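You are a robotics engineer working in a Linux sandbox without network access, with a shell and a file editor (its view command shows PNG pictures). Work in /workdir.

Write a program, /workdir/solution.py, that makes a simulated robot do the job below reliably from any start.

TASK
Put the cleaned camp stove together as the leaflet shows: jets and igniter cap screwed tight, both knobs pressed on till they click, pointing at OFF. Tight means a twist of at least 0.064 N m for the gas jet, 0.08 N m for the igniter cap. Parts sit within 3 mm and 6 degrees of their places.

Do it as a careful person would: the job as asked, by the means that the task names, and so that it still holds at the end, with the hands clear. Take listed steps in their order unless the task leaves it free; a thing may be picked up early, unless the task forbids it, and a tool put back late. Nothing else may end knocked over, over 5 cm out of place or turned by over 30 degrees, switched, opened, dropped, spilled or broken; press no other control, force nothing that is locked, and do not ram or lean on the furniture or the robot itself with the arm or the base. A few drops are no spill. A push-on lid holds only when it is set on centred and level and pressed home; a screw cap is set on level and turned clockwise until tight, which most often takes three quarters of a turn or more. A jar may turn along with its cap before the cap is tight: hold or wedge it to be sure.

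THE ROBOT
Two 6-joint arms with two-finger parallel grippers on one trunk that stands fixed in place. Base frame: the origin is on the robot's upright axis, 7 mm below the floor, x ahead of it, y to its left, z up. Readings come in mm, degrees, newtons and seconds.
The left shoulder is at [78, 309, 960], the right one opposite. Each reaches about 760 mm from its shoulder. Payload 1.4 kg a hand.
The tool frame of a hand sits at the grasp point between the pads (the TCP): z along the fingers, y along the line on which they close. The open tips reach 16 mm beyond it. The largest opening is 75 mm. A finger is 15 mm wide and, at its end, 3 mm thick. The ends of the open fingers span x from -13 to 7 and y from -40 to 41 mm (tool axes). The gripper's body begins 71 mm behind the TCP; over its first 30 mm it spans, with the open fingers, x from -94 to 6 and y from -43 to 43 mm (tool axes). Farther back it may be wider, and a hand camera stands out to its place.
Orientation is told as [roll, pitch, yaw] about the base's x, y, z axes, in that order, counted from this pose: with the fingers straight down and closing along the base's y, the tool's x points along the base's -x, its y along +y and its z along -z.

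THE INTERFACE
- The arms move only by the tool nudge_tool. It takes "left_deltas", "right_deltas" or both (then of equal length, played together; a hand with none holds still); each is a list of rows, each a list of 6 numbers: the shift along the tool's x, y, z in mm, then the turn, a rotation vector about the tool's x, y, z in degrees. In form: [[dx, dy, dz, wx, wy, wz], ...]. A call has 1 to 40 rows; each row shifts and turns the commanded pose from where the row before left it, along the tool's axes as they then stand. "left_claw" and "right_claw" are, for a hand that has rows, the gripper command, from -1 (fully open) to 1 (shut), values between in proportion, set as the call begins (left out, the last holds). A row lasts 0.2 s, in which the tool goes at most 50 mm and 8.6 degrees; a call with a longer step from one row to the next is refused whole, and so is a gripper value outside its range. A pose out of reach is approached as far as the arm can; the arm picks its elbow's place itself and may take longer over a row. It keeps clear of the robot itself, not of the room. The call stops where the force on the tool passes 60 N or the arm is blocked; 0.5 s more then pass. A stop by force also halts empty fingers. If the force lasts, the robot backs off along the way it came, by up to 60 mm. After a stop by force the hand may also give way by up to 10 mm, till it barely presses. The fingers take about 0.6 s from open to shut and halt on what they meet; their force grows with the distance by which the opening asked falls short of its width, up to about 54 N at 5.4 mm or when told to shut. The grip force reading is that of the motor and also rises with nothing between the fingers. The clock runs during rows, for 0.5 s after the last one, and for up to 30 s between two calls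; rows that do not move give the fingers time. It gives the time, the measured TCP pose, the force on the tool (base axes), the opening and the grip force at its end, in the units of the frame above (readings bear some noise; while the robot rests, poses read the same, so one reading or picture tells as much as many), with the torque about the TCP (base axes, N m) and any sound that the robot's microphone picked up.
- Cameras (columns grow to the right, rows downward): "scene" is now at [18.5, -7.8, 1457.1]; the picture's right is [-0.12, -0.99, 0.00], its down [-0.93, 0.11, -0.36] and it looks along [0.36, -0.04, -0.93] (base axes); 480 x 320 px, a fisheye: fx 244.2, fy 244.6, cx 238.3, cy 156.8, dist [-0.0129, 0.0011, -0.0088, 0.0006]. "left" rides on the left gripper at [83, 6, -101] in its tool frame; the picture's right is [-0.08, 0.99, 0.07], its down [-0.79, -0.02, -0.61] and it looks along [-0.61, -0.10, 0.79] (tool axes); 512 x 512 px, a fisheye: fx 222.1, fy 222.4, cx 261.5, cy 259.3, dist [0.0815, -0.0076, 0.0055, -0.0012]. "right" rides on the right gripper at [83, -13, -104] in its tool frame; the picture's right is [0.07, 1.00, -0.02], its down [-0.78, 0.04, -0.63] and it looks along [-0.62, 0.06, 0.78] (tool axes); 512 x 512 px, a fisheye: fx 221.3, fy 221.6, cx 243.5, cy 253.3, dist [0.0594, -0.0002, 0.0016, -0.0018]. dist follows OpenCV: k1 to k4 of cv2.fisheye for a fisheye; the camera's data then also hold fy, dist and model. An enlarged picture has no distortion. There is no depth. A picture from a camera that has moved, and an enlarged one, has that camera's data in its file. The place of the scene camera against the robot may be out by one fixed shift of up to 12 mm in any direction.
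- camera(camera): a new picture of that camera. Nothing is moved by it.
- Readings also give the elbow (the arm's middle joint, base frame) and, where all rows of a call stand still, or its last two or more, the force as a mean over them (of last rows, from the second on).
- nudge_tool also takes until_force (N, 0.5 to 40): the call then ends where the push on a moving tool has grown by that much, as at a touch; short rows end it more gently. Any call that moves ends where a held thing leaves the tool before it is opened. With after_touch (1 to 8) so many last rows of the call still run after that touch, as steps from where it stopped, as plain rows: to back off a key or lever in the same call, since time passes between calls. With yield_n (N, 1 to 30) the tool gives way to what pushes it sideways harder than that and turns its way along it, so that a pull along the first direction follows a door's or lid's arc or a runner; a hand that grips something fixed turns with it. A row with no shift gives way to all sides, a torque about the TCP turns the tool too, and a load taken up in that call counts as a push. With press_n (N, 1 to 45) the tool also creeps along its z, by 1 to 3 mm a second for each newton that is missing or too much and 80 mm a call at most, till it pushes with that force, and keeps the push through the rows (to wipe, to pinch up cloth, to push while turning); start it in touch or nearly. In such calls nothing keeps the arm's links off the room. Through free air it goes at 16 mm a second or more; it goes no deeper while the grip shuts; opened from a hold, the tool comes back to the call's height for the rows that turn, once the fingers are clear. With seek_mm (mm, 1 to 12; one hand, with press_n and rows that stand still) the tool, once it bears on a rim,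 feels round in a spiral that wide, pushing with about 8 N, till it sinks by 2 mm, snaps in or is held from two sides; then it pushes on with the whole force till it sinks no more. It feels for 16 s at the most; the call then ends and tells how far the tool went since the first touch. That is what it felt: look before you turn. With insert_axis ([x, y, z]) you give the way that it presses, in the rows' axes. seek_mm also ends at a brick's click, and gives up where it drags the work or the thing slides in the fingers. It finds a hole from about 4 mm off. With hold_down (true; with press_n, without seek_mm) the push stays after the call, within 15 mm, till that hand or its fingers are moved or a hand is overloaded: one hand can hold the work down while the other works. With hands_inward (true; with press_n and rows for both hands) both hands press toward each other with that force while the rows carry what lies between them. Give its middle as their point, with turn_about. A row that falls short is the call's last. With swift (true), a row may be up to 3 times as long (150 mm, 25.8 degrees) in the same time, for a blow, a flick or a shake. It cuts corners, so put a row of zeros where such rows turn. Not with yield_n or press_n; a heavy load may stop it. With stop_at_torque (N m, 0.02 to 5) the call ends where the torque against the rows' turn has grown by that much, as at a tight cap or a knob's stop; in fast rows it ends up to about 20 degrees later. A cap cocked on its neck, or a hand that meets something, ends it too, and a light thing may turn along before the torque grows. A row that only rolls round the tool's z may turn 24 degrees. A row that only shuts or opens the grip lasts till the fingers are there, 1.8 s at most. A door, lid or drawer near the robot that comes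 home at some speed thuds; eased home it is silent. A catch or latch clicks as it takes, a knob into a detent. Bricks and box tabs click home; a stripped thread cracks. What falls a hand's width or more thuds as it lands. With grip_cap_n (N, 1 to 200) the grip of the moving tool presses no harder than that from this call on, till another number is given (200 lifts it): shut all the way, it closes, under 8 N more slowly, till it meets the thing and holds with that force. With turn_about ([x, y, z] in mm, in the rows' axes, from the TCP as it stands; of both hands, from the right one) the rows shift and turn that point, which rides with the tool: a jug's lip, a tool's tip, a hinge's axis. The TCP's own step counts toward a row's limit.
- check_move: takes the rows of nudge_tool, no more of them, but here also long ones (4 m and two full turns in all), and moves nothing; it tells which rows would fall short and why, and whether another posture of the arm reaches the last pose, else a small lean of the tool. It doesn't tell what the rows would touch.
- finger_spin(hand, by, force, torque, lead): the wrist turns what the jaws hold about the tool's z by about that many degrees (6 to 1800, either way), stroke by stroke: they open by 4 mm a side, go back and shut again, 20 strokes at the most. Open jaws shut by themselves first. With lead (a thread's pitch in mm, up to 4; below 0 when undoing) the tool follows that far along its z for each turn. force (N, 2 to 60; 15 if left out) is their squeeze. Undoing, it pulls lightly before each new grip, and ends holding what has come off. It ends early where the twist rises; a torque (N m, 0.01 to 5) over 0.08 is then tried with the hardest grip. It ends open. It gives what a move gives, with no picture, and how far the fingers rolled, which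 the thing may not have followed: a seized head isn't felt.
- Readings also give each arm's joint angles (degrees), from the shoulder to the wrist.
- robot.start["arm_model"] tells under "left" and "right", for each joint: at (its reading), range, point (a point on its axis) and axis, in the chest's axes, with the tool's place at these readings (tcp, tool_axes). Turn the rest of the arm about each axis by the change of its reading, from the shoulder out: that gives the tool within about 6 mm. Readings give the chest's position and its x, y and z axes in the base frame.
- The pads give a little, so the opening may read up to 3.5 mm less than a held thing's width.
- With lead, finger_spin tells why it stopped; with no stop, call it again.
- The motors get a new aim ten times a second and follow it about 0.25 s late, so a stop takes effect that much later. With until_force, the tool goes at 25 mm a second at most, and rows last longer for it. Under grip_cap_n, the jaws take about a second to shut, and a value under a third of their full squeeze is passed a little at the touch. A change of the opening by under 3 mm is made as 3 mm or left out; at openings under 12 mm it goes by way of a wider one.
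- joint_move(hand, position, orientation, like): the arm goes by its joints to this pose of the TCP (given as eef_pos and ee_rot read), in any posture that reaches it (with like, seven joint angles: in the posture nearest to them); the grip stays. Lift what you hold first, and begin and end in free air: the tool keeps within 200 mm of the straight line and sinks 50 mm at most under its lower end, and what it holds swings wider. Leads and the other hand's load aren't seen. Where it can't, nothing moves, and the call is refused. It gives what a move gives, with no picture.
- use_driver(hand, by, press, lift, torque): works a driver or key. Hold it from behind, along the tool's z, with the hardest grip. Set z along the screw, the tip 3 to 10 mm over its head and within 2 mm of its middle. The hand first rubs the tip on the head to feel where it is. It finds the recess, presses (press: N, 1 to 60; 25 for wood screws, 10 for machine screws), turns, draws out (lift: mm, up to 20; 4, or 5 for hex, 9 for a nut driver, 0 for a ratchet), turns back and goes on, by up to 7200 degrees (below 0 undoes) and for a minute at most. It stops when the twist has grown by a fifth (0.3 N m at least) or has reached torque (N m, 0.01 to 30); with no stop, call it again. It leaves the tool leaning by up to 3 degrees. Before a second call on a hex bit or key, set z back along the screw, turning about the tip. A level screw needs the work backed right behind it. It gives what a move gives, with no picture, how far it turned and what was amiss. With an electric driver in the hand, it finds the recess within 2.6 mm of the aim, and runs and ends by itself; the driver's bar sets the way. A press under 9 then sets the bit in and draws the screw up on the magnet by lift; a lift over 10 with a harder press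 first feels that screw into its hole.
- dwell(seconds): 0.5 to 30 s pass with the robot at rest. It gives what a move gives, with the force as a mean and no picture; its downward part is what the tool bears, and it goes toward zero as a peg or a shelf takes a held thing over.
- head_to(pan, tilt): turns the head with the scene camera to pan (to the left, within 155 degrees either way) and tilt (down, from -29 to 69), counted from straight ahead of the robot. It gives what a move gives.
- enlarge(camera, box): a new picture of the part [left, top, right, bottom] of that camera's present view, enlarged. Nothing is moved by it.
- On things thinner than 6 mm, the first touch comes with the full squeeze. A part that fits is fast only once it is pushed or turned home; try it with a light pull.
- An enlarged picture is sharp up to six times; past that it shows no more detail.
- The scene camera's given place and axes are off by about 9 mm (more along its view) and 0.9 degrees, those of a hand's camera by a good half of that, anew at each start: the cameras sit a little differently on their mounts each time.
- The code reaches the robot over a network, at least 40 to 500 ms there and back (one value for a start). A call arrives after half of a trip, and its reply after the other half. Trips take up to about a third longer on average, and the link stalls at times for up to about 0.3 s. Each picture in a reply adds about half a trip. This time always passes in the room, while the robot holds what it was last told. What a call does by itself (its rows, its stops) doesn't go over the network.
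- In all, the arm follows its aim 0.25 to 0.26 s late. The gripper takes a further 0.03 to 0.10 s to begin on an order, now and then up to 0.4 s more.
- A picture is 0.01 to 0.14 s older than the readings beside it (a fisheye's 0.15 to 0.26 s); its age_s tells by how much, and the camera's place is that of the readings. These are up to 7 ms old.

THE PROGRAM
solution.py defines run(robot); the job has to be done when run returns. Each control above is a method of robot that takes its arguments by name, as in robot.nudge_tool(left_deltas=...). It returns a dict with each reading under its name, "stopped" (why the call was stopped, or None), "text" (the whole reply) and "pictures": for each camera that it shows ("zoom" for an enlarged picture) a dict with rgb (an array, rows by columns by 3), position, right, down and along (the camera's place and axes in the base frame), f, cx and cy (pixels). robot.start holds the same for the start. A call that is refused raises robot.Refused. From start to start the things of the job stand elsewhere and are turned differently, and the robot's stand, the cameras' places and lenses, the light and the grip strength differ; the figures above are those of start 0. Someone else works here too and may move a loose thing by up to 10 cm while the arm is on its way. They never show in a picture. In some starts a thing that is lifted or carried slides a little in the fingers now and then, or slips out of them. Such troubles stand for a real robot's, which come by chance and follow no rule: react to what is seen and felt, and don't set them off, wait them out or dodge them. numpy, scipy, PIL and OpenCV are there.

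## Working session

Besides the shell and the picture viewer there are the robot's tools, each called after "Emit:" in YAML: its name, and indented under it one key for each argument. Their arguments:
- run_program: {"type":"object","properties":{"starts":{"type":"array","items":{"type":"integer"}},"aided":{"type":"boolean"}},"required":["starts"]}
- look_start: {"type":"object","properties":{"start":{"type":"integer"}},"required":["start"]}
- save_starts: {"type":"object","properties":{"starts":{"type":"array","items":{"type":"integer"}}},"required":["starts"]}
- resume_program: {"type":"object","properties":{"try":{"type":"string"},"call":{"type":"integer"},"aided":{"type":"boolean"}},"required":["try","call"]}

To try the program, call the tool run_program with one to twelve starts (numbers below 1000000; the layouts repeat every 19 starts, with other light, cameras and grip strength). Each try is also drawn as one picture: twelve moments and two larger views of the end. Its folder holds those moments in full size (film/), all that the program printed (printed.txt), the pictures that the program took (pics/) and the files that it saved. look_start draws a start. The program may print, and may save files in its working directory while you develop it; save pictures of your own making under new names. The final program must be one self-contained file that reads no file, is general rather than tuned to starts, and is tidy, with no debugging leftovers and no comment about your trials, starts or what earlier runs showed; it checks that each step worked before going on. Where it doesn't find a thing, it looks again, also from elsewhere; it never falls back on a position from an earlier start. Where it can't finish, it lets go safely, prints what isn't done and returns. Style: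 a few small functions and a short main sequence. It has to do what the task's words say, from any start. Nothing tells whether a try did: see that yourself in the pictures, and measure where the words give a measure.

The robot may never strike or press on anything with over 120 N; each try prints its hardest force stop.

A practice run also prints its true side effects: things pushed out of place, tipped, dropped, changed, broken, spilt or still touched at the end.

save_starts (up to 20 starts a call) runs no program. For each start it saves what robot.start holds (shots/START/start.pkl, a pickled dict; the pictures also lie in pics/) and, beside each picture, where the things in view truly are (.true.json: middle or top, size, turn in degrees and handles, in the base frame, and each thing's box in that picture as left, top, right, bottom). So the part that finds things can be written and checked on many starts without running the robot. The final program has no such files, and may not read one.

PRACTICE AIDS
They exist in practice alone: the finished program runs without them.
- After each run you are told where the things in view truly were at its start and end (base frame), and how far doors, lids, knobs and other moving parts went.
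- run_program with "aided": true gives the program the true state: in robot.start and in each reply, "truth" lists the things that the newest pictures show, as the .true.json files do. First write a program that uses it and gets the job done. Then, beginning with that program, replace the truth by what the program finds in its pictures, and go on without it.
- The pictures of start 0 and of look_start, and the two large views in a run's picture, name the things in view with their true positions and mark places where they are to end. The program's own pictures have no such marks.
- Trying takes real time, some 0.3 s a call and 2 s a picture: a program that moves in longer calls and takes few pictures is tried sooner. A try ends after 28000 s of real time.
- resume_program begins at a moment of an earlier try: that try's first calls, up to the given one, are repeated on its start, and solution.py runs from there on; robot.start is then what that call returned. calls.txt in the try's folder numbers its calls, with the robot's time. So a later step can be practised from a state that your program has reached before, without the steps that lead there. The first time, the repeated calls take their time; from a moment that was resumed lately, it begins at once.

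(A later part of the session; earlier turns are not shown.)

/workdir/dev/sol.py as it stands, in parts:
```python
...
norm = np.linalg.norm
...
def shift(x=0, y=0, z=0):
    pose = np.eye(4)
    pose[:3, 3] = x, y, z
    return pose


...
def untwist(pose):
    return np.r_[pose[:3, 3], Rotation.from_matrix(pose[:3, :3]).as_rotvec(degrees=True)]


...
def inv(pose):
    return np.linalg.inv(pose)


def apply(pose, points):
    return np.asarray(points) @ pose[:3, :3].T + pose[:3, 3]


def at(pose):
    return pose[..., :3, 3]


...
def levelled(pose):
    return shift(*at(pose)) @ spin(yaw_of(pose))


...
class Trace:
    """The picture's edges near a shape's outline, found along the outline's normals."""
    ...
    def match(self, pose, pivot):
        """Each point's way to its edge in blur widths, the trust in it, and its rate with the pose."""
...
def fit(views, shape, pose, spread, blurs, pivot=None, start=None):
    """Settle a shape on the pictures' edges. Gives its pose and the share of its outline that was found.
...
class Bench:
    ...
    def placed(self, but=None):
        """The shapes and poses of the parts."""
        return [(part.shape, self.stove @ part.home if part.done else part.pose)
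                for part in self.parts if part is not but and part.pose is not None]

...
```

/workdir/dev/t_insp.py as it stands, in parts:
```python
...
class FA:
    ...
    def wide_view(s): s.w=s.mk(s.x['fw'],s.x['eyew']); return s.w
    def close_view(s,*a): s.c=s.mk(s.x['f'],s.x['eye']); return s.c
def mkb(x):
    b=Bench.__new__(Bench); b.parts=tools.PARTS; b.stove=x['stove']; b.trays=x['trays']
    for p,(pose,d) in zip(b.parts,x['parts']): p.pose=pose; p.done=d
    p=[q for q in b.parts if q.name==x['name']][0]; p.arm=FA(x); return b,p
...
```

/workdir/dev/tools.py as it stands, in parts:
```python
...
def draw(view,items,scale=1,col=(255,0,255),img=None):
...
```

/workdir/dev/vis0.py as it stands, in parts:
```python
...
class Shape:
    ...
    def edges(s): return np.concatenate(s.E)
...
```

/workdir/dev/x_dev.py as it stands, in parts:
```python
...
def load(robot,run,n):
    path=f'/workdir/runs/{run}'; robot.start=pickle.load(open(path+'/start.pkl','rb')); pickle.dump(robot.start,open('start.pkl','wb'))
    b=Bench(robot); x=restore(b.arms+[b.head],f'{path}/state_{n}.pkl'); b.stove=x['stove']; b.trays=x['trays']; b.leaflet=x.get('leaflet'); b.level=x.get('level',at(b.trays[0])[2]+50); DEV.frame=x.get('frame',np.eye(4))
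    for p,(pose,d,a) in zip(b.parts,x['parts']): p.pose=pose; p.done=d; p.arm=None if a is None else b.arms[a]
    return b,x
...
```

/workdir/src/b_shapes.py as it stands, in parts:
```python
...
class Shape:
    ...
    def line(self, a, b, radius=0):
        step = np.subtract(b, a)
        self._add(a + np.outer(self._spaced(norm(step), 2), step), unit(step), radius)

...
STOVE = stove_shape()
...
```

```bash
cat /tmp/bash_jobs.1000/3ca816421e8b/std*; cd /workdir/dev; cat > /tmp/a.py <<'EOF'
import pickle,numpy as np
np.set_printoptions(precision=2,suppress=True,linewidth=180)
X,R=pickle.load(open('/tmp/base.pkl','rb'))
for x,r in zip(X,R):
    e=r[0]
    if not (np.hypot(*e[:2])<1.8 and abs(e[2])<2.2 and e[6]>.55): print(x['run'],x['n'],x['name'],x['stage'],x['lean'],e)
EOF
python3 /tmp/a.py
```

```text
real	27m18.613s
user	53m51.416s
sys	0m2.091s
gas jet      hover  n 92 fail 0 aside med 1.01 p95 1.85 max 6.6 z -0.04±0.49 yaw 0.00 stove 0.60/0.50 part 0.70/0.56
gas jet      LEFT   n102 fail 0 aside med 0.84 p95 1.81 max 2.2 z -0.06±0.63 yaw 0.00 stove 0.59/0.51 part 0.70/0.41
burner head  hover  n 92 fail 1 aside med 0.89 p95 1.89 max 2.4 z 0.26±0.82 yaw 15.02 stove 0.60/0.52 part 0.63/0.47
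burner head  LEFT   n 46 fail 0 aside med 0.99 p95 1.60 max 1.7 z 0.17±0.28 yaw 14.80 stove 0.60/0.50 part 0.63/0.49
flame ring   hover  n 88 fail 0 aside med 0.79 p95 1.54 max 2.3 z -0.06±0.54 yaw 0.00 stove 0.61/0.55 part 0.69/0.61
flame ring   LEFT   n 44 fail 0 aside med 0.71 p95 1.55 max 1.6 z -0.11±0.47 yaw 0.00 stove 0.60/0.54 part 0.68/0.57
burner cap   hover  n 84 fail 0 aside med 0.78 p95 1.81 max 2.9 z 1.15±1.18 yaw 0.00 stove 0.62/0.54 part 0.60/0.39
burner cap   LEFT   n 42 fail 0 aside med 0.83 p95 1.38 max 1.9 z 0.17±0.34 yaw 0.00 stove 0.61/0.54 part 0.62/0.42
pan support  hover  n 88 fail 0 aside med 0.79 p95 2.01 max 3.5 z 0.10±1.55 yaw 0.35 stove 0.65/0.56 part 0.63/0.54
pan support  LEFT   n 44 fail 0 aside med 0.78 p95 1.74 max 2.2 z -0.79±0.45 yaw 0.40 stove 0.62/0.50 part 0.65/0.57
igniter cap  hover  n 42 fail 0 aside med 0.98 p95 1.84 max 2.1 z -0.15±0.42 yaw 0.00 stove 0.63/0.54 part 0.66/0.61
igniter cap  LEFT   n 44 fail 0 aside med 0.69 p95 1.42 max 1.9 z 0.06±0.42 yaw 0.00 stove 0.64/0.56 part 0.66/0.59
gas knob     hover  n 96 fail 0 aside med 0.97 p95 2.04 max 3.7 z 0.85±1.14 yaw 0.87 stove 0.63/0.52 part 0.71/0.61
gas knob     LEFT   n 85 fail 0 aside med 0.94 p95 1.84 max 4.5 z 0.69±0.50 yaw 0.52 stove 0.64/0.50 part 0.68/0.59
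040_start15 192 small gas jet regrip 40.0 [-0.76 -0.29  0.57  0.   -0.1   0.08  0.55  0.71]
040_start15 288 small gas jet LEFT 40.0 [-1.01 -1.38 -0.14  0.   -0.11  0.16  0.55  0.61]
040_start15 309 large gas jet lowered 40.0 [-1.67  0.75 -0.1   0.   -0.3   0.34  0.64  0.65]
040_start15 422 small burner head lowered 35.0 [-0.35  0.37  0.19 -0.46 -0.02 -0.03  0.54  0.66]
040_start15 426 small burner head LEFT 35.0 [-0.41  0.22  0.19 -0.6   0.18 -0.35  0.55  0.63]
040_start15 591 small burner cap hover 40.0 [ 0.53  0.45  3.27  0.    0.65 -1.85  0.56  0.62]
040_start15 654 large pan support hover 35.0 [ 0.7   0.04  4.79 -0.89  1.08 -3.2   0.65  0.66]
040_start15 661 large pan support LEFT 35.0 [-1.78 -1.26 -1.79 -0.   -0.17  0.2   0.65  0.65]
040_start15 718 igniter cap lowered 30.0 [-1.85 -0.11 -0.22  0.    0.58  0.63  0.59  0.67]
040_start15 879 large gas knob lowered 20.0 [-1.5  -0.82 10.82  0.11 -0.03  0.17  0.63  0.72]
040_start58 322 small burner cap hover 30.0 [ 0.96  1.54  3.25  0.   -1.73  0.52  0.58  0.6 ]
040_start58 366 small pan support hover 30.0 [ 0.55  1.84  0.74  0.03  0.55 -0.98  0.71  0.64]
040_start59 138 small gas jet regrip 40.0 [-0.36 -0.41 -0.08  0.    0.08  0.44  0.51  0.69]
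040_start59 168 small gas jet regrip 40.0 [-0.93 -1.55 -0.09  0.   -0.13  0.3   0.55  0.73]
040_start59 198 small gas jet regrip 40.0 [ 0.64  0.4   0.48  0.   -0.09  0.14  0.54  0.73]
040_start59 433 large burner head LEFT 6.0 [ 1.14 -0.23  0.4  -0.28 -0.27 -0.4   0.52  0.65]
040_start59 730 small gas knob lowered 40.0 [ 1.76 -2.99  1.25  1.25 -0.2  -0.11  0.63  0.67]
040_start60 396 large burner cap hover 30.0 [ 0.29 -2.77 -0.12  0.    0.34 -0.18  0.68  0.39]
040_start60 572 small gas knob lowered 15.0 [ 0.21 -1.81  0.05  0.07 -0.23 -0.02  0.69  0.69]
040_start60 576 small gas knob RESTS 15.0 [ 0.23 -1.89  0.37  1.16 -0.02  0.21  0.7   0.69]
040_start62 331 small burner cap lowered 30.0 [-0.55 -2.37  1.74  0.    0.15  0.39  0.64  0.6 ]
040_start62 521 small gas knob lowered 15.0 [ 0.65 -1.68  0.11  0.79 -0.25  0.19  0.67  0.69]
040_start76 294 small gas jet hover 25.0 [ 0.91 -1.15  0.27  0.   -0.35 -0.58  0.53  0.73]
040_start76 297 small gas jet lowered 25.0 [ 1.47 -1.16 -0.04  0.   -0.39 -0.33  0.56  0.68]
040_start76 456 large flame ring lowered 40.0 [ 1.77  0.4  -1.11  0.   -0.3   0.17  0.63  0.7 ]
040_start76 460 large flame ring LEFT 40.0 [ 0.81 -0.24 -1.14  0.   -0.56  0.12  0.55  0.64]
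040_start76 509 large burner cap hover 40.0 [-0.09 -0.3   3.29  0.   -0.43  1.45  0.66  0.62]
040_start76 578 small pan support hover 35.0 [ 0.61 -2.54  0.39  0.62 -0.2  -0.83  0.56  0.61]
040_start76 581 small pan support lowered 35.0 [ 0.53 -1.85 -0.96 -0.45  0.1   0.16  0.57  0.66]
040_start76 613 igniter cap hover 20.0 [ 1.98  0.1  -0.47  0.    0.57 -0.6   0.69  0.63]
040_start76 755 small gas knob lowered 30.0 [ 0.99 -0.33  1.09  1.76  0.12  0.06  0.52  0.66]
040_start80 128 large gas jet hover 35.0 [ 6.37 -1.77 -0.4   0.   -0.05 -0.09  0.6   0.56]
040_start80 131 large gas jet lowered 35.0 [  1.96  -1.27   2.44   0.    -2.54 -12.39   0.64   0.66]
040_start80 250 small gas jet regrip 30.0 [-0.07  0.65  0.12  0.    0.01  0.24  0.51  0.69]
040_start80 280 small gas jet regrip 30.0 [-0.23  0.83 -0.78  0.   -0.06  0.22  0.51  0.71]
040_start80 308 small gas jet LEFT 30.0 [ 0.66  2.1  -4.63  0.    8.58 -2.33  0.56  0.41]
040_start80 512 large pan support hover 25.0 [ 0.01 -1.82  0.9  -0.38 -1.12  0.34  0.65  0.61]
040_start80 678 large gas knob hover 40.0 [-1.58 -1.08  0.48  0.36 -0.16  0.05  0.62  0.69]
040_start80 712 large gas knob hover 40.0 [-1.85 -1.8   1.   -1.42 -0.29  0.01  0.59  0.71]
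040_start80 719 large gas knob RESTS 40.0 [-1.63 -1.63  1.61 -0.15 -0.06  0.13  0.5   0.62]
040_start80 732 large gas knob LEFT 40.0 [-0.9  -1.63  1.21 -0.53  0.06 -0.1   0.6   0.67]
040_start85 241 large gas jet lowered 25.0 [ 0.67 -0.99  0.18  0.   -0.54  0.14  0.55  0.7 ]
040_start85 257 large gas jet regrip 25.0 [ 1.07 -1.32 -0.15  0.   -0.19  0.07  0.53  0.7 ]
040_start85 294 large gas jet regrip 25.0 [ 0.93 -0.61  0.38  0.   -0.06 -0.22  0.53  0.66]
040_start85 346 small burner head lowered 40.0 [ 2.18  1.01  5.43 -0.98  4.66 -6.36  0.59  0.64]
040_start85 375 large burner head lowered 20.0 [ 1.41  1.3   0.46  0.12  0.52 -0.19  0.57  0.61]
040_start85 425 large flame ring LEFT 20.0 [ 0.68 -0.33 -0.08  0.    0.46 -0.36  0.55  0.62]
040_start85 441 small burner cap hover 40.0 [ 0.62  0.64  2.6   0.   -1.44 -2.72  0.66  0.52]
040_start85 454 small burner cap LEFT 40.0 [ 1.83  0.49  0.78  0.   -0.08  0.16  0.64  0.56]
040_start85 475 large burner cap lowered 20.0 [ 0.64 -0.    0.39  0.   -0.38  0.29  0.55  0.65]
040_start86 275 small gas jet regrip 25.0 [ 1.38  1.6  -1.19  0.    0.18  0.04  0.61  0.74]
040_start86 347 large burner head hover 40.0 [-0.61 -0.19  3.77 -0.7  -1.73  5.25  0.6   0.64]
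040_start86 441 large burner cap hover 40.0 [-0.55 -0.26  3.29  0.   -0.49  1.58  0.66  0.59]
040_start86 444 large burner cap lowered 40.0 [-0.16 -0.03  2.66  0.   -0.36  0.77  0.66  0.57]
040_start86 520 small pan support hover 25.0 [-0.13 -0.88  3.72 -0.03 -1.2   1.74  0.65  0.64]
040_start86 666 large gas knob RESTS 40.0 [-1.12 -0.67  0.39 -0.42 -0.02 -0.06  0.54  0.67]
040_start86 712 small gas knob hover 40.0 [-1.1  -1.58  0.62  0.14 -0.24 -0.17  0.62  0.73]
040_start86 731 small gas knob RESTS 40.0 [-1.65  4.2  -1.07 -0.58  0.01 -0.08  0.55  0.68]
040_start91 364 small burner head LEFT 40.0 [ 0.97  0.44  0.38 -0.82  0.08 -0.21  0.55  0.63]
040_start91 377 large burner head hover 10.0 [ 1.71 -0.77  1.23 -0.29 -0.37 -0.25  0.62  0.66]
040_start91 471 small burner cap hover 40.0 [ 0.88  0.52  3.39  0.    0.37 -0.98  0.58  0.61]
040_start91 474 small burner cap lowered 40.0 [ 1.73  0.88  2.95  0.   -0.37  0.36  0.62  0.64]
040_start95 366 small gas jet LEFT 25.0 [ 1.78 -0.92 -0.51  0.    0.1  -0.21  0.59  0.64]
040_start95 383 large burner head lowered 40.0 [ 2.23  0.77 -0.21 -0.54 -0.14 -0.8   0.64  0.69]
040_start95 429 large flame ring lowered 40.0 [ 2.2   0.48 -0.76  0.    0.23 -0.19  0.65  0.71]
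040_start95 484 large burner cap hover 40.0 [ 0.64  0.33  2.81  0.   -1.12  1.73  0.61  0.6 ]
040_start95 580 small pan support hover 35.0 [ 1.14 -1.86  1.1  -0.02 -0.08 -0.94  0.59  0.63]
040_start95 583 small pan support lowered 35.0 [ 1.02 -1.78 -0.79  0.18  0.29  0.05  0.61  0.67]
040_start95 587 small pan support LEFT 35.0 [ 0.71 -1.87 -0.87  0.09  0.04  0.22  0.58  0.71]
040_start95 619 igniter cap hover 20.0 [ 2.02 -0.46 -0.49  0.    0.26  0.08  0.68  0.64]
040_start95 829 small gas knob lowered 30.0 [-0.16  3.72  0.5   0.41 -0.04  0.29  0.54  0.68]
039_start15 295 small burner head lowered 40.0 [-1.15 -1.86  0.02  0.7  -0.1   0.2   0.58  0.63]
039_start15 299 small burner head LEFT 40.0 [-0.7  -1.58  0.11  0.48  0.12 -0.24  0.55  0.64]
039_start15 450 small burner cap hover 40.0 [ 1.35 -0.34  4.75  0.    2.58 -4.22  0.57  0.61]
039_start21 281 small burner head lowered 40.0 [nan nan nan nan nan nan nan nan]
039_start21 335 large burner head LEFT 6.0 [ 0.79  1.09  0.14 -0.11 -0.18 -0.34  0.53  0.68]
039_start21 489 small pan support LEFT 35.0 [-0.2  -0.47 -1.22  0.42  0.86  0.48  0.5   0.66]
039_start21 648 large gas knob lowered 15.0 [ 1.18  2.05  1.71 -0.41  0.8  -0.47  0.71  0.72]
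039_start29 128 large gas jet hover 40.0 [ 1.01  1.34 -0.93  0.   -0.27  0.09  0.5   0.7 ]
039_start29 470 small pan support lowered 25.0 [ 3.26 -0.97 -2.66  0.26 -0.43 -0.58  0.56  0.6 ]
039_start42 287 small gas jet LEFT 30.0 [ 0.37  2.1  -0.39  0.    0.04 -0.19  0.59  0.7 ]
039_start42 378 large flame ring lowered 30.0 [ 0.13 -0.23 -0.13  0.    0.21 -0.19  0.55  0.69]
039_start42 437 large burner cap hover 35.0 [-0.28 -0.1   2.67  0.    0.23  1.52  0.59  0.56]
039_start47 126 small gas jet lowered 40.0 [-1.85 -0.42 -0.01  0.   -0.46  0.37  0.58  0.69]
039_start47 187 large gas jet hover 25.0 [ 0.58 -0.51  0.67  0.    0.18  0.6   0.52  0.64]
039_start47 190 large gas jet lowered 25.0 [-0.1  -0.88 -0.16  0.   -0.41  0.55  0.53  0.65]
039_start47 236 large gas jet LEFT 25.0 [-0.65 -0.83 -0.13  0.   -0.16  0.08  0.53  0.64]
039_start47 264 small burner head hover 40.0 [-1.24 -1.43  1.28 -0.21 -0.92 -0.72  0.55  0.63]
039_start47 271 small burner head LEFT 40.0 [-0.61 -1.1   0.16  0.05  0.37  0.32  0.51  0.65]
039_start47 287 large burner head hover 26.0 [ 0.7   0.92  1.08  0.62  1.17 -0.84  0.52  0.58]
039_start47 290 large burner head lowered 26.0 [-0.21  0.11  0.36  1.3   0.37  0.18  0.55  0.59]
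039_start47 294 large burner head LEFT 26.0 [-0.27  0.28  0.25  0.22  0.55 -0.09  0.5   0.59]
039_start47 317 small flame ring LEFT 40.0 [ 0.41 -1.59  0.04  0.    0.33 -0.2   0.54  0.66]
039_start47 356 small burner cap hover 40.0 [ 0.5  -1.4   3.9   0.   -1.03 -1.15  0.61  0.59]
039_start47 359 small burner cap lowered 40.0 [ 1.44 -2.54  2.71  0.    0.29  0.94  0.58  0.6 ]
039_start47 381 large burner cap hover 25.0 [-0.47 -0.55  1.78  0.    0.52 -0.53  0.54  0.58]
039_start47 504 igniter cap LEFT 15.0 [ 1.56 -1.07  0.56  0.   -0.06  0.03  0.64  0.62]
039_start47 519 small gas knob hover 35.0 [ 1.8  -1.9   1.63  0.3  -0.08 -0.56  0.6   0.71]
039_start47 526 small gas knob RESTS 35.0 [ 1.74 -1.38  0.88  0.83  0.35  0.34  0.58  0.68]
039_start47 574 large gas knob hover 25.0 [-0.77 -1.13  1.8   0.34 -0.32  0.94  0.55  0.72]
039_start47 595 large gas knob LEFT 25.0 [ 0.24 -0.82  2.47 -0.52 -0.52 -0.18  0.68  0.65]
039_start48 126 large gas jet hover 40.0 [ 0.28 -0.37 -0.61  0.    0.02  0.23  0.55  0.74]
039_start48 203 small gas jet lowered 25.0 [ 1.36 -1.37 -0.32  0.   -0.21 -0.51  0.61  0.73]
039_start48 479 igniter cap hover 20.0 [-0.6  -0.32 -0.5   0.    0.33  0.33  0.55  0.64]
039_start48 482 igniter cap lowered 20.0 [-0.97 -0.13  0.09  0.    0.11  0.29  0.54  0.65]
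039_start48 549 large gas knob hover 40.0 [-1.5  -0.8   0.56 -0.91  0.18  0.51  0.55  0.68]
039_start48 556 large gas knob RESTS 40.0 [-1.29 -1.    0.3  -0.92  0.09  0.01  0.5   0.62]
039_start59 422 small burner head LEFT 40.0 [-0.57 -0.24  0.1   0.02  0.2  -0.24  0.54  0.64]
039_start59 464 large burner head LEFT 11.0 [ 0.13  0.84  0.07  0.24  0.33 -0.02  0.55  0.57]
039_start61 229 small gas jet LEFT 30.0 [ 0.38  1.93 -0.28  0.   -0.04 -0.3   0.59  0.67]
039_start72 488 small burner cap hover 40.0 [-0.03  0.54  2.41  0.    0.73 -2.37  0.59  0.61]
039_start76 212 small gas jet hover 25.0 [ 0.25 -1.41 -0.17  0.   -0.44 -0.82  0.52  0.72]
039_start9 130 large gas jet hover 25.0 [-0.34 -1.5   0.09  0.    0.33  0.46  0.53  0.67]
039_start9 133 large gas jet lowered 25.0 [ 0.22 -0.67 -0.08  0.   -0.46 -0.11  0.52  0.67]
039_start9 178 large gas jet LEFT 25.0 [ 0.36 -0.85 -0.06  0.   -0.26  0.2   0.51  0.68]
039_start9 212 small burner head hover 40.0 [ 0.51 -0.85  1.58 -0.21 -0.34 -1.33  0.53  0.62]
039_start9 219 small burner head LEFT 40.0 [ 0.12 -0.84  0.07 -0.08 -0.1   0.02  0.51  0.63]
039_start9 233 large burner head hover 26.0 [ 0.81  0.11  0.75  0.45  0.8  -0.36  0.52  0.58]
039_start9 240 large burner head LEFT 26.0 [ 1.37  0.64  0.42  0.76  0.62 -0.23  0.51  0.52]
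039_start9 261 small flame ring lowered 40.0 [-1.27 -0.92 -0.39  0.    0.11  0.12  0.55  0.68]
039_start9 265 small flame ring LEFT 40.0 [-0.51 -0.66 -0.36  0.    0.19 -0.02  0.54  0.66]
039_start9 282 large flame ring lowered 25.0 [ 0.32 -0.31 -0.33  0.    0.23 -0.26  0.55  0.63]
039_start9 324 small burner cap hover 40.0 [ 0.95 -0.85  3.03  0.   -0.95 -2.81  0.58  0.51]
039_start9 358 large burner cap LEFT 25.0 [-0.32 -0.44  0.01  0.   -0.24  0.4   0.54  0.66]
039_start9 397 large pan support hover 30.0 [ 3.49 -0.04 10.65 -0.16 -0.62 -8.35  0.59  0.62]
039_start9 491 small gas knob hover 35.0 [ 0.77 -1.54  1.5   0.27 -0.2  -0.72  0.55  0.69]
039_start9 494 small gas knob lowered 35.0 [-0.16 -1.88  2.02  0.41  0.32  1.38  0.56  0.71]
```

```bash
cd /workdir/dev; cat > t_sv.py <<'EOF'
from t_insp import *
X,R=pickle.load(open('/tmp/base.pkl','rb'))
def grp(p):
    x,y,z=p
    if z<-38: return 'bottom '+('front' if y<-125 else 'back' if y>62 else 'side')
    if z<-8.5: return 'corner'
    if abs(z)<1e-6 and (abs(abs(x)-158)<.01 or abs(y+72.9)<.01 or abs(y-69.2)<.01): return 'plate '+('front' if y<-72 else 'back' if y>69 else 'side')
    if z<-.01: return 'top '+('front' if y<-125 else 'back' if y>62 else 'side')
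    if y<-90: return 'spindle' if abs(x)>50 else 'igniter'
    r=np.hypot(abs(x)-82,y)
    return 'stub' if r<7 else 'well' if r<27 else 'electrode' if r<45 else 'peg'
def f(i):
    x=X[i]; b,p=mkb(x); b.stove,p.pose=R[i][1]; out=[]
    for k,v in enumerate([p.arm.wide_view(),p.arm.close_view()]):
        v.blockers[1:]=b.placed(); t=Trace(v,STOVE,b.stove,.25)
        if not len(t.points): continue
        gap,w,rate=t.match(b.stove,at(p.pose)); out+=[(k,grp(q),a) for q,a in zip(t.points,w)]
    return out
I=[i for i in range(0,len(X),5) if R[i][1] is not None]
O=sum(Pool(2).map(f,I),[])
for k in(0,1):
    for g in sorted({o[1] for o in O}):
        w=[o[2] for o in O if o[:2]==(k,g)]
        if w: print(k,g,round(len(w)/len(I),1),round(np.mean(w),2))
EOF
time OMP_NUM_THREADS=1 python3 t_sv.py
```

```text
0 bottom back 7.9 0.15
0 bottom front 15.0 0.65
0 bottom side 10.8 0.63
0 corner 5.7 0.55
0 electrode 30.8 0.59
0 igniter 28.5 0.67
0 peg 125.2 0.58
0 plate back 35.7 0.74
0 plate front 53.9 0.74
0 plate side 29.0 0.72
0 spindle 36.5 0.65
0 stub 6.2 0.61
0 top back 33.7 0.44
0 top front 38.3 0.68
0 top side 35.8 0.67
0 well 86.0 0.55
1 bottom back 0.3 0.3
1 bottom front 1.8 0.67
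1 bottom side 1.5 0.62
1 corner 0.5 0.17
1 electrode 17.9 0.59
1 igniter 7.8 0.68
1 peg 44.0 0.62
1 plate back 10.8 0.72
1 plate front 20.1 0.77
1 plate side 7.4 0.7
1 spindle 11.2 0.67
1 stub 5.4 0.67
1 top back 11.5 0.58
1 top front 11.2 0.69
1 top side 8.8 0.61
1 well 54.9 0.55
real	0m8.331s
user	0m14.391s
sys	0m0.378s
```

```bash
cd /workdir/dev; cat > t_sv2.py <<'EOF'
from t_insp import *
X,R=pickle.load(open('/tmp/base.pkl','rb'))
ims=[]
for run,n in[('040_start86',731),('040_start95',829),('040_start59',730),('040_start80',719),('039_start48',556)]:
    i=[j for j,x in enumerate(X) if (x['run'],x['n'])==(run,n)][0]; x=X[i]; b,p=mkb(x); b.stove,p.pose=R[i][1]; e=R[i][0]
    S0=b.stove; print(run,n,e,untwist(inv(x['stove'])@S0))
    for S in(S0,S0@shift(e[0],e[1]+.8,0)):
        b.stove=S; vs=[p.arm.wide_view(),p.arm.close_view()]
        for v in vs: v.blockers[1:]=b.placed()
        for blurs in((1,.5,.25),(2,1,.5,.25),(4,2,1,.5,.25)):
            Q,s=fit(vs,STOVE,levelled(S),(4,4,4,.4,.4,.8),blurs,at(p.pose)); print('  ',blurs[0],round(s,3),untwist(inv(Q@p.home)@p.pose)[:3]-x['t'][:3])
            if blurs[0]==1 and len(ims)<8: ims+=[draw(v,[(STOVE,Q)]) for v in vs]
cv2.imwrite('/tmp/m.png',np.vstack([np.hstack([cv2.resize(i,(480,480)) for i in ims[k:k+4]]) for k in(0,4)]))
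EOF
time OMP_NUM_THREADS=1 python3 t_sv2.py
```

```text
040_start86 731 [-1.65  4.2  -1.07 -0.58  0.01 -0.08  0.55  0.68] [-0.81 -4.1  -1.29  0.13  0.48  0.25]
   1 0.547 [-1.64  4.21 -1.07]
   2 0.549 [-1.64  4.2  -1.05]
   4 0.547 [-1.65  4.2  -1.06]
   1 0.587 [-1.03 -0.33  0.12]
   2 0.591 [-1.08 -0.4   0.13]
   4 0.533 [-2.1   4.6  -1.47]
040_start95 829 [-0.16  3.72  0.5   0.41 -0.04  0.29  0.54  0.68] [-2.74 -1.71 -2.99  0.05  0.42  0.35]
   1 0.541 [-0.16  3.72  0.51]
   2 0.541 [-0.16  3.72  0.5 ]
   4 0.541 [-0.14  3.68  0.52]
   1 0.564 [ 0.45 -1.11  1.31]
   2 0.537 [-0.14  3.52  0.58]
   4 0.536 [-0.15  3.51  0.59]
040_start59 730 [ 1.76 -2.99  1.25  1.25 -0.2  -0.11  0.63  0.67] [ 1.95  2.43 -2.09  0.16 -0.17 -0.75]
   1 0.63 [ 1.72 -2.97  1.25]
   2 0.629 [ 1.78 -2.99  1.26]
   4 0.629 [ 1.76 -3.01  1.28]
   1 0.636 [ 1.47 -2.86  1.17]
   2 0.637 [ 1.47 -2.86  1.17]
   4 0.636 [ 1.47 -2.86  1.17]
040_start80 719 [-1.63 -1.63  1.61 -0.15 -0.06  0.13  0.5   0.62] [ 2.61  0.97  1.    0.35 -0.37  0.12]
   1 0.505 [-1.72 -1.64  1.63]
   2 0.505 [-1.71 -1.63  1.63]
   4 0.498 [-1.65 -1.62  1.6 ]
   1 0.503 [-1.78 -1.64  1.65]
   2 0.501 [-1.73 -1.65  1.67]
   4 0.501 [-1.72 -1.65  1.66]
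039_start48 556 [-1.29 -1.    0.3  -0.92  0.09  0.01  0.5   0.62] [ 1.74  0.36  0.45  0.24 -0.41  0.1 ]
   1 0.507 [-1.28 -0.99  0.29]
   2 0.505 [-1.28 -0.99  0.29]
   4 0.505 [-1.26 -1.    0.3 ]
   1 0.488 [-1.47 -0.97  0.25]
   2 0.488 [-1.43 -0.99  0.26]
   4 0.49 [-1.45 -0.99  0.26]
real	0m7.330s
user	0m7.206s
sys	0m0.081s
```

View /tmp/m.png

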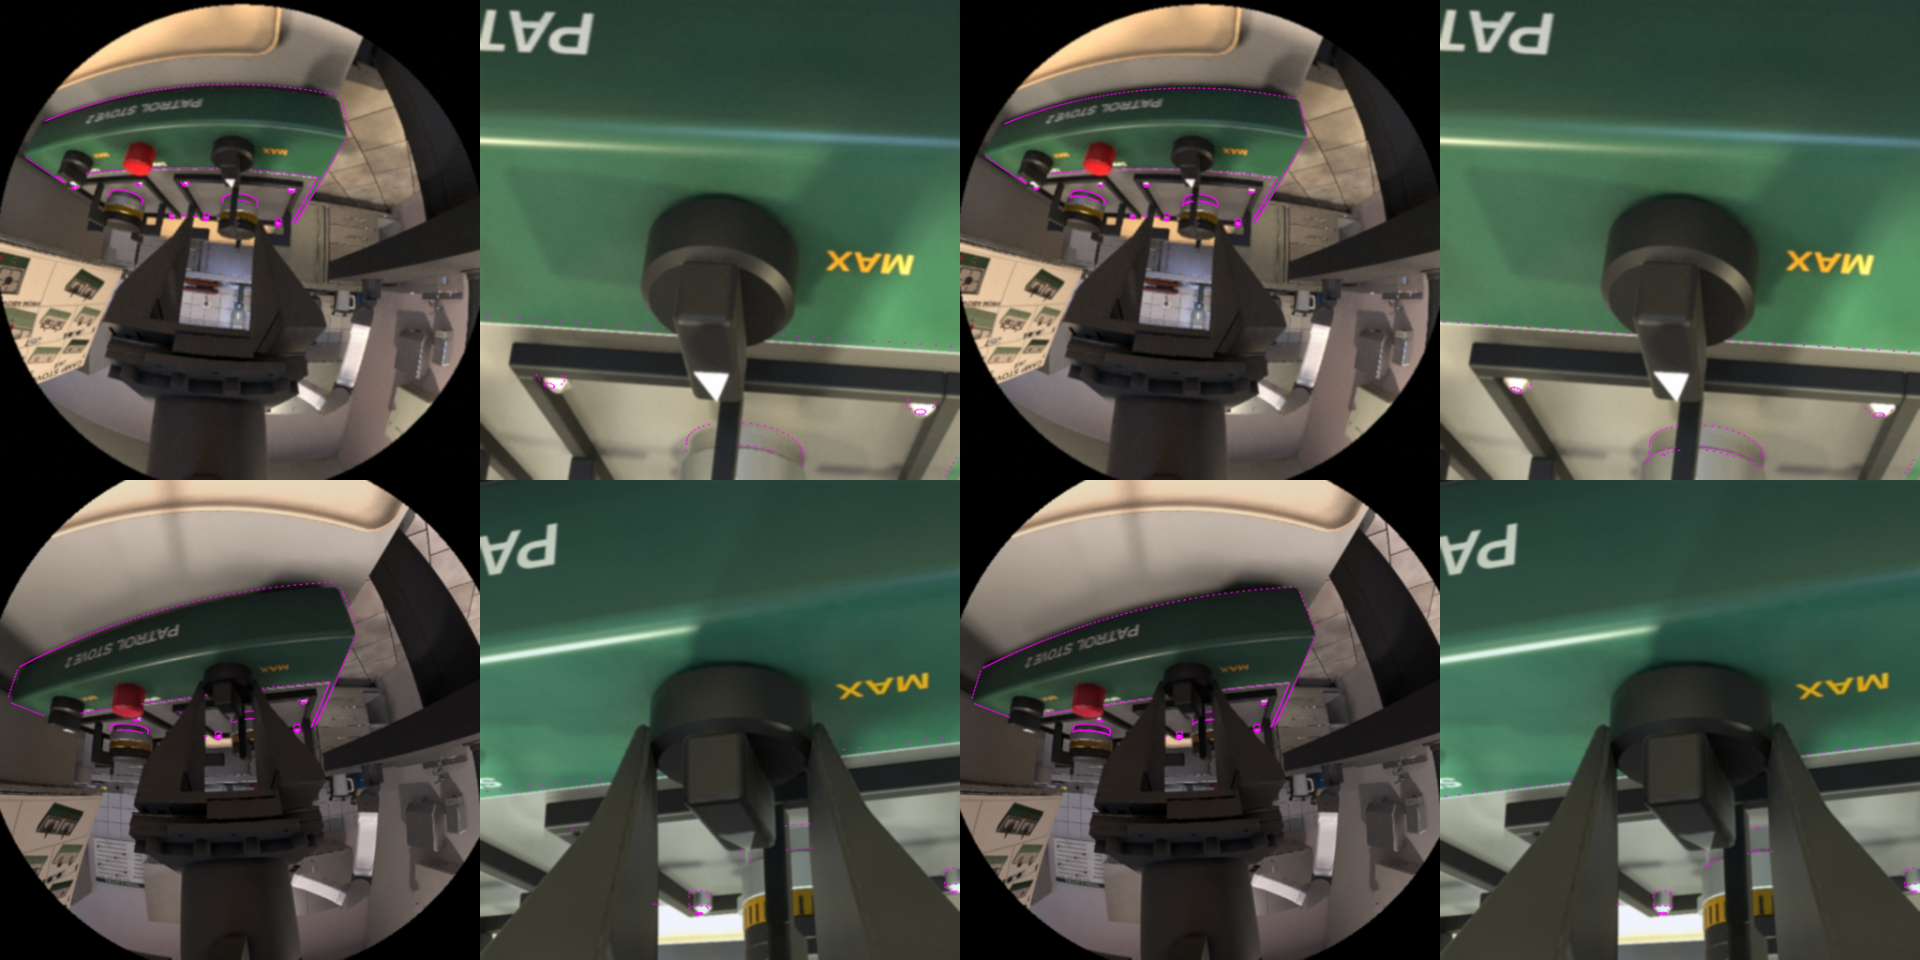

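```bash
cd /workdir/dev; cat > t_sv3.py <<'EOF'
from t_insp import *
X,R=pickle.load(open('/tmp/base.pkl','rb'))
I=[i for i,x in enumerate(X) if 'knob' in x['name'] and x['stage']!='hover' and apply(inv(x['stove']),at(x['eye']))[1]<-150 and abs(R[i][0][2])<5]
E0=STOVE.edges.copy()
def f(a):
    i,seed,var=a; x=X[i]; b,p=mkb(x); S,p.pose=R[i][1]; e=R[i][0]; tools.RANDOM=rg=np.random.default_rng(i*10+seed)
    STOVE.edges=E0
    if 'A' in var: STOVE.edges=E0[E0[:,2]>-38]
    if 'B' in var: STOVE.pitch=2; STOVE.line((-158,-72.9,0),(158,-72.9,0))
    b.stove=S@shift(e[0],e[1]+.8,0)@shift(*rg.normal(size=3)*2); vs=[p.arm.wide_view(),p.arm.close_view()]
    for v in vs: v.blockers[1:]=b.placed()
    Q,s=fit(vs,STOVE,levelled(b.stove),(4,4,4,.4,.4,.8),(4,2,1,.5,.25),at(p.pose))
    return np.r_[untwist(inv(Q@p.home)@p.pose)[:3]-x['t'][:3],s]
print(len(I))
for var in sys.argv[1:]:
    E=np.array(Pool(2).map(f,[(i,s,var) for i in I for s in range(3)])); a=norm(E[:,:2]-(0,-.8),axis=1)
    print(var,np.median(E,axis=0),E.std(axis=0),np.percentile(a,[50,90,97,100]),(a>2.2).sum(),E[:,3].min(),flush=True)
EOF
time OMP_NUM_THREADS=1 python3 t_sv3.py - A B AB
```

```text
92
- [-0.1  -0.62  0.84  0.6 ] [0.84 0.99 0.64 0.06] [0.84 1.7  3.14 6.  ] 15 0.38871182127234627
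A [-0.07 -0.47  0.63  0.61] [0.89 0.72 0.65 0.06] [0.98 1.82 2.4  3.41] 14 0.40430095475689115
B [-0.14 -0.62  0.85  0.62] [0.82 0.92 0.63 0.06] [0.85 1.61 2.67 6.44] 12 0.38790159537817803
AB [-0.07 -0.51  0.64  0.63] [0.9  1.04 0.69 0.06] [0.96 1.84 2.64 9.28] 18 0.38918610425543293
real	2m37.548s
user	5m6.063s
sys	0m1.459s
```

```bash
cd /workdir; grep -H "held thing left\|thud" runs/03[0-9]*/log.txt runs/040*/log.txt | sed 's/  */ /g; s/; the commanded pose is now the measured one//; s/runs.//; s/.log.txt:/ /' | cut -c1-160; ls runs | wc -l
```

```text
031_start10 [336 t558] TEXT nudge_tool heard: thud, thud
031_start10 [442 t752] TEXT nudge_tool stopped in row 22 (right hand): the held thing left the tool
031_start2 [434 t857] TEXT nudge_tool stopped in row 4 (left hand): the held thing left the tool
031_start2 [435 t858] TROUBLE stopped in row 4 (left hand): the held thing left the tool
031_start2 [795 t1533] TEXT nudge_tool heard: pop, thud, thud
031_start2 [861 t1638] TEXT joint_move heard: thud, thud, thud, thud
031_start2 [862 t1646] TEXT nudge_tool heard: thud, thud, thud, thud
033_start10 [381 t584] TEXT nudge_tool stopped in row 6 (right hand): the held thing left the tool
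033_start10 [382 t585] TROUBLE stopped in row 6 (right hand): the held thing left the tool
033_start2 [604 t1210] TEXT nudge_tool stopped in row 18 (left hand): the held thing left the tool
036_start20 [157 t369] TEXT nudge_tool stopped in row 6 (right hand): the held thing left the tool
036_start20 [407 t844] TEXT nudge_tool stopped in row 6 (left hand): the held thing left the tool
036_start20 [418 t865] TEXT nudge_tool stopped in row 4 (left hand): the held thing left the tool
036_start20 [429 t886] TEXT nudge_tool stopped in row 4 (left hand): the held thing left the tool
036_start20 [440 t906] TEXT nudge_tool stopped in row 4 (left hand): the held thing left the tool
036_start20 [451 t927] TEXT nudge_tool stopped in row 5 (left hand): the held thing left the tool
036_start20 [462 t948] TEXT nudge_tool stopped in row 4 (left hand): the held thing left the tool
036_start20 [473 t969] TEXT nudge_tool stopped in row 5 (left hand): the held thing left the tool
036_start20 [484 t989] TEXT nudge_tool stopped in row 5 (left hand): the held thing left the tool
036_start20 [512 t1029] TEXT nudge_tool stopped in row 5 (right hand): the held thing left the tool
036_start20 [513 t1030] TROUBLE stopped in row 5 (right hand): the held thing left the tool
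036_start20 [542 t1085] TEXT nudge_tool stopped in row 22 (right hand): the held thing left the tool
036_start25 [196 t402] TEXT nudge_tool stopped in row 3 (right hand): the held thing left the tool
036_start32 [464 t871] TEXT nudge_tool stopped in row 6 (left hand): the held thing left the tool
036_start32 [471 t883] TEXT nudge_tool stopped in row 6 (left hand): the held thing left the tool
036_start34 [192 t349] TEXT nudge_tool stopped in row 3 (right hand): the held thing left the tool
036_start35 [64 t116] TEXT nudge_tool stopped in row 4 (right hand): the held thing left the tool
036_start35 [69 t128] TEXT nudge_tool stopped in row 1 (right hand): the held thing left the tool
036_start35 [90 t178] TEXT nudge_tool stopped in row 4 (right hand): the held thing left the tool
036_start35 [173 t339] TEXT nudge_tool stopped in row 9 (left hand): the held thing left the tool
038_start40 [456 t1006] TEXT nudge_tool stopped in row 4 (right hand): the held thing left the tool
038_start40 [457 t1007] TROUBLE stopped in row 4 (right hand): the held thing left the tool
038_start41 [394 t654] TEXT nudge_tool stopped in row 4 (left hand): the held thing left the tool
038_start41 [395 t655] TROUBLE stopped in row 4 (left hand): the held thing left the tool
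038_start43 [163 t325] TEXT nudge_tool stopped in row 4 (right hand): the held thing left the tool
038_start43 [420 t734] TEXT nudge_tool stopped in row 1 (left hand): the held thing left the tool
038_start43 [457 t781] TEXT nudge_tool stopped in row 19 (right hand): the held thing left the tool
038_start43 [460 t790] TEXT nudge_tool stopped in row 16 (right hand): the held thing left the tool
038_start43 [469 t824] TEXT nudge_tool stopped in row 16 (right hand): the held thing left the tool
038_start43 [487 t858] TEXT nudge_tool stopped in row 5 (right hand): the held thing left the tool
038_start45 [452 t948] TEXT nudge_tool stopped in row 5 (left hand): the held thing left the tool
038_start45 [460 t962] TEXT nudge_tool stopped in row 6 (left hand): the held thing left the tool
038_start47 [188 t432] TEXT nudge_tool stopped in row 5 (right hand): the held thing left the tool
038_start47 [198 t452] TEXT nudge_tool stopped in row 6 (right hand): the held thing left the tool
038_start47 [236 t541] TEXT nudge_tool stopped in row 6 (left hand): the held thing left the tool
038_start47 [237 t542] TROUBLE stopped in row 6 (left hand): the held thing left the tool
038_start47 [594 t1296] TEXT nudge_tool stopped in row 5 (left hand): the held thing left the tool
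038_start49 [89 t193] TEXT nudge_tool stopped in row 6 (right hand): the held thing left the tool
038_start56 [123 t215] TEXT nudge_tool stopped in row 4 (right hand): the held thing left the tool
038_start56 [131 t228] TEXT nudge_tool stopped in row 4 (right hand): the held thing left the tool
038_start56 [224 t399] TEXT nudge_tool stopped in row 6 (right hand): the held thing left the tool
038_start56 [225 t400] TROUBLE stopped in row 6 (right hand): the held thing left the tool
038_start56 [504 t851] TEXT nudge_tool stopped in row 5 (left hand): the held thing left the tool
038_start57 [682 t1136] TEXT nudge_tool stopped in row 5 (right hand): the held thing left the tool
039_start29 [327 t657] TEXT nudge_tool stopped in row 6 (left hand): the held thing left the tool
039_start29 [328 t658] TROUBLE stopped in row 6 (left hand): the held thing left the tool
039_start42 [198 t333] TEXT nudge_tool stopped in row 5 (left hand): the held thing left the tool
039_start42 [275 t496] TEXT nudge_tool stopped in row 3 (right hand): the held thing left the tool
039_start59 [144 t248] TEXT nudge_tool stopped in row 12 (right hand): the held thing left the tool
040_start15 [558 t989] TEXT nudge_tool stopped in row 2 (right hand): the held thing left the tool
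040_start15 [559 t990] TROUBLE stopped in row 2 (right hand): the held thing left the tool
040_start78 [62 t118] TEXT nudge_tool stopped in row 4 (right hand): the held thing left the tool
040_start78 [64 t121] TEXT nudge_tool stopped in row 8 (right hand): the held thing left the tool
111
```

```bash
cd /workdir; dev/S2 040; dev/R 040_start15 835 900 | grep -v "fit#\|stage"
```

```text
== 040_start15 hovers 21 stopovers 5
[210] TROUBLE the stove is not where it was expected
[558] stopped in row 2 (right hand): the held thing left the tool
[559] TROUBLE stopped in row 2 (right hand): the held thing left the tool
[661] TROUBLE the large pan support sits badly
[899] stopped in row 4 (right hand): the arm was blocked (hand on something outside)
[902] TROUBLE stopped in row 4 (right hand): the arm was blocked (hand on something outside)
== 040_start58 hovers 14 stopovers 0
== 040_start59 hovers 18 stopovers 5
== 040_start60 hovers 16 stopovers 1
== 040_start62 hovers 13 stopovers 2
== 040_start76 hovers 14 stopovers 3
[419] TROUBLE the large flame ring is not where it was expected
== 040_start78 hovers 0 stopovers 0
[62] stopped in row 4 (right hand): the held thing left the tool
[64] stopped in row 8 (right hand): the held thing left the tool
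== 040_start80 hovers 15 stopovers 4
[685] TROUBLE the large gas knob sits badly
== 040_start85 hovers 17 stopovers 2
[483] TROUBLE the small pan support is not where it was expected
== 040_start86 hovers 19 stopovers 3
[731] TROUBLE the small gas knob sits badly
== 040_start91 hovers 17 stopovers 6
[545] TROUBLE the large pan support sits badly
[677] TROUBLE the stove is not where it was expected
[721] TROUBLE the stove is not where it was expected
[814] TROUBLE the small gas knob sits badly
== 040_start95 hovers 27 stopovers 3
[495] TROUBLE the small burner cap is not where it was expected
[751] stopped in row 4 (right hand): the arm was blocked (hand on something outside)
[754] TROUBLE stopped in row 4 (right hand): the arm was blocked (hand on something outside)
[884] TROUBLE the small gas knob does not drop into its place
[835 t1423] held 32.4 [0.2 5.6 2.1 -0.1 0.4] rose [-3.82 0.12 24.66]
[839 t1430] hover gap [6.8 -0. 19.7 -0.2 -0.4 1.1] true [6.5 0.6 19. 1.] sc [0.63 0.74]
[840 t1433] TEXT nudge_tool heard: snap
[842 t1433] lowered gap [0.1 -0.7 0.8 -0. -0. -0.2] true [0.5 0.3 0. -0.] sc [0.6 0.69] F [-0.8 0.5 1.1] M [-0.02 -0.14 0.] lag [-0.23 3.1 -2.1 4.44 0.29 -0.53] open 32.4 ff 51.9
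[846 t1438] LEFT small gas knob gap [0.5 -0.5 0.9 0.1 0.1 -0.2] true [0.5 0.3 0. -0.] sc [0.61 0.68]
[846 t1438] STATE 846
[846 t1438] PLAN large gas knob right 10.2 5.2 [435. -289. 776. 0. 0. 6.] STOPOVER [447. -378. 776. 0. 0. -90.]
[853 t1468] seen large gas knob [-3.3 1.5 0.5 -0.7 0.7] to go [-1.67 -2. 0.08]
[855 t1470] seen large gas knob [-3.3 0.1 0.4 -0.7 0.6] to go [2.45 0.35 0.62]
[858 t1474] held 32.9 [-2.7 -0. 0.6 -1.2 0.5] rose [-1.47 -0. 27.12]
[863 t1486] PLAN large gas knob right 2.8 2.8 [443. -379. 777. 0. -20. 30.] HOME [466. -2. 824. -1. -20. 57.]
[869 t1498] seen large gas knob [-2.6 0.1 0.5 -0.4 0.2] to go [-0.6 -0.85 1.21]
[872 t1501] held 32.8 [-2.1 -0.4 1.1 -0.5 0.2] rose [-2.3 0.05 29.53]
[876 t1508] hover gap [-2.8 1. 26.9 0.3 0.7 -0.7] true [-2.4 1.7 26. -0.] sc [0.63 0.74]
[879 t1511] lowered gap [-0.8 -0.9 10.9 -0.1 0.3 0.1] true [0.7 -0.1 0. -0.] sc [0.61 0.72] F [-4.8 -3.3 1.7] M [0.06 -0.04 -0.01] lag [0.13 1.72 0.77 0.57 0.29 -0.3] open 32.8 ff 52.1
[882 t1518] hover gap [0.6 0.7 1.2 0.3 0. -0.3] true [-0.9 -0.5 0. -0.] sc [0.68 0.7]
[885 t1525] lowered gap [0.5 0.3 1. 0.2 0.1 -0.3] true [-0.9 -0.5 0. -0.] sc [0.67 0.71] F [-2.3 -0.8 2.4] M [-0.11 -0.03 0.01] lag [-0.24 0.64 0.43 1.57 -0.08 0.02] open 32.8 ff 51.6
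[889 t1531] RESTS large gas knob gap [0.5 0. 0.7 0.2 -0.2 0.] true [-0.9 -0.5 0. -0.] sc [0.69 0.68]
[891 t1537] on top [1.35 -1.34 2.39]
[892 t1538] on top [-3.02 -0.52 -4.07]
[893 t1540] on top [0.75 -0.85 0.19]
[894 t1542] press 12 [-2.28 -0.03 -2.54] [0.2 -1.1 13.2]
[895 t1543] press 18 [-2.97 -1.14 -4.1] [-0.9 -0.5 19.6]
[896 t1544] press 24 [-4.75 -4.55 -7.48] [-1.1 -0.5 25.3]
[897 t1546] press 30 [-6.56 -4.93 -12.13] [1.4 0.1 29.3]
[898 t1547] press 36 [-7.3 -5.66 -13.29] [0.7 -0.3 35.2]
[899 t1549] TEXT nudge_tool stopped in row 4 (right hand): the arm was blocked (hand on something outside); the commanded pose is now the measured one
```

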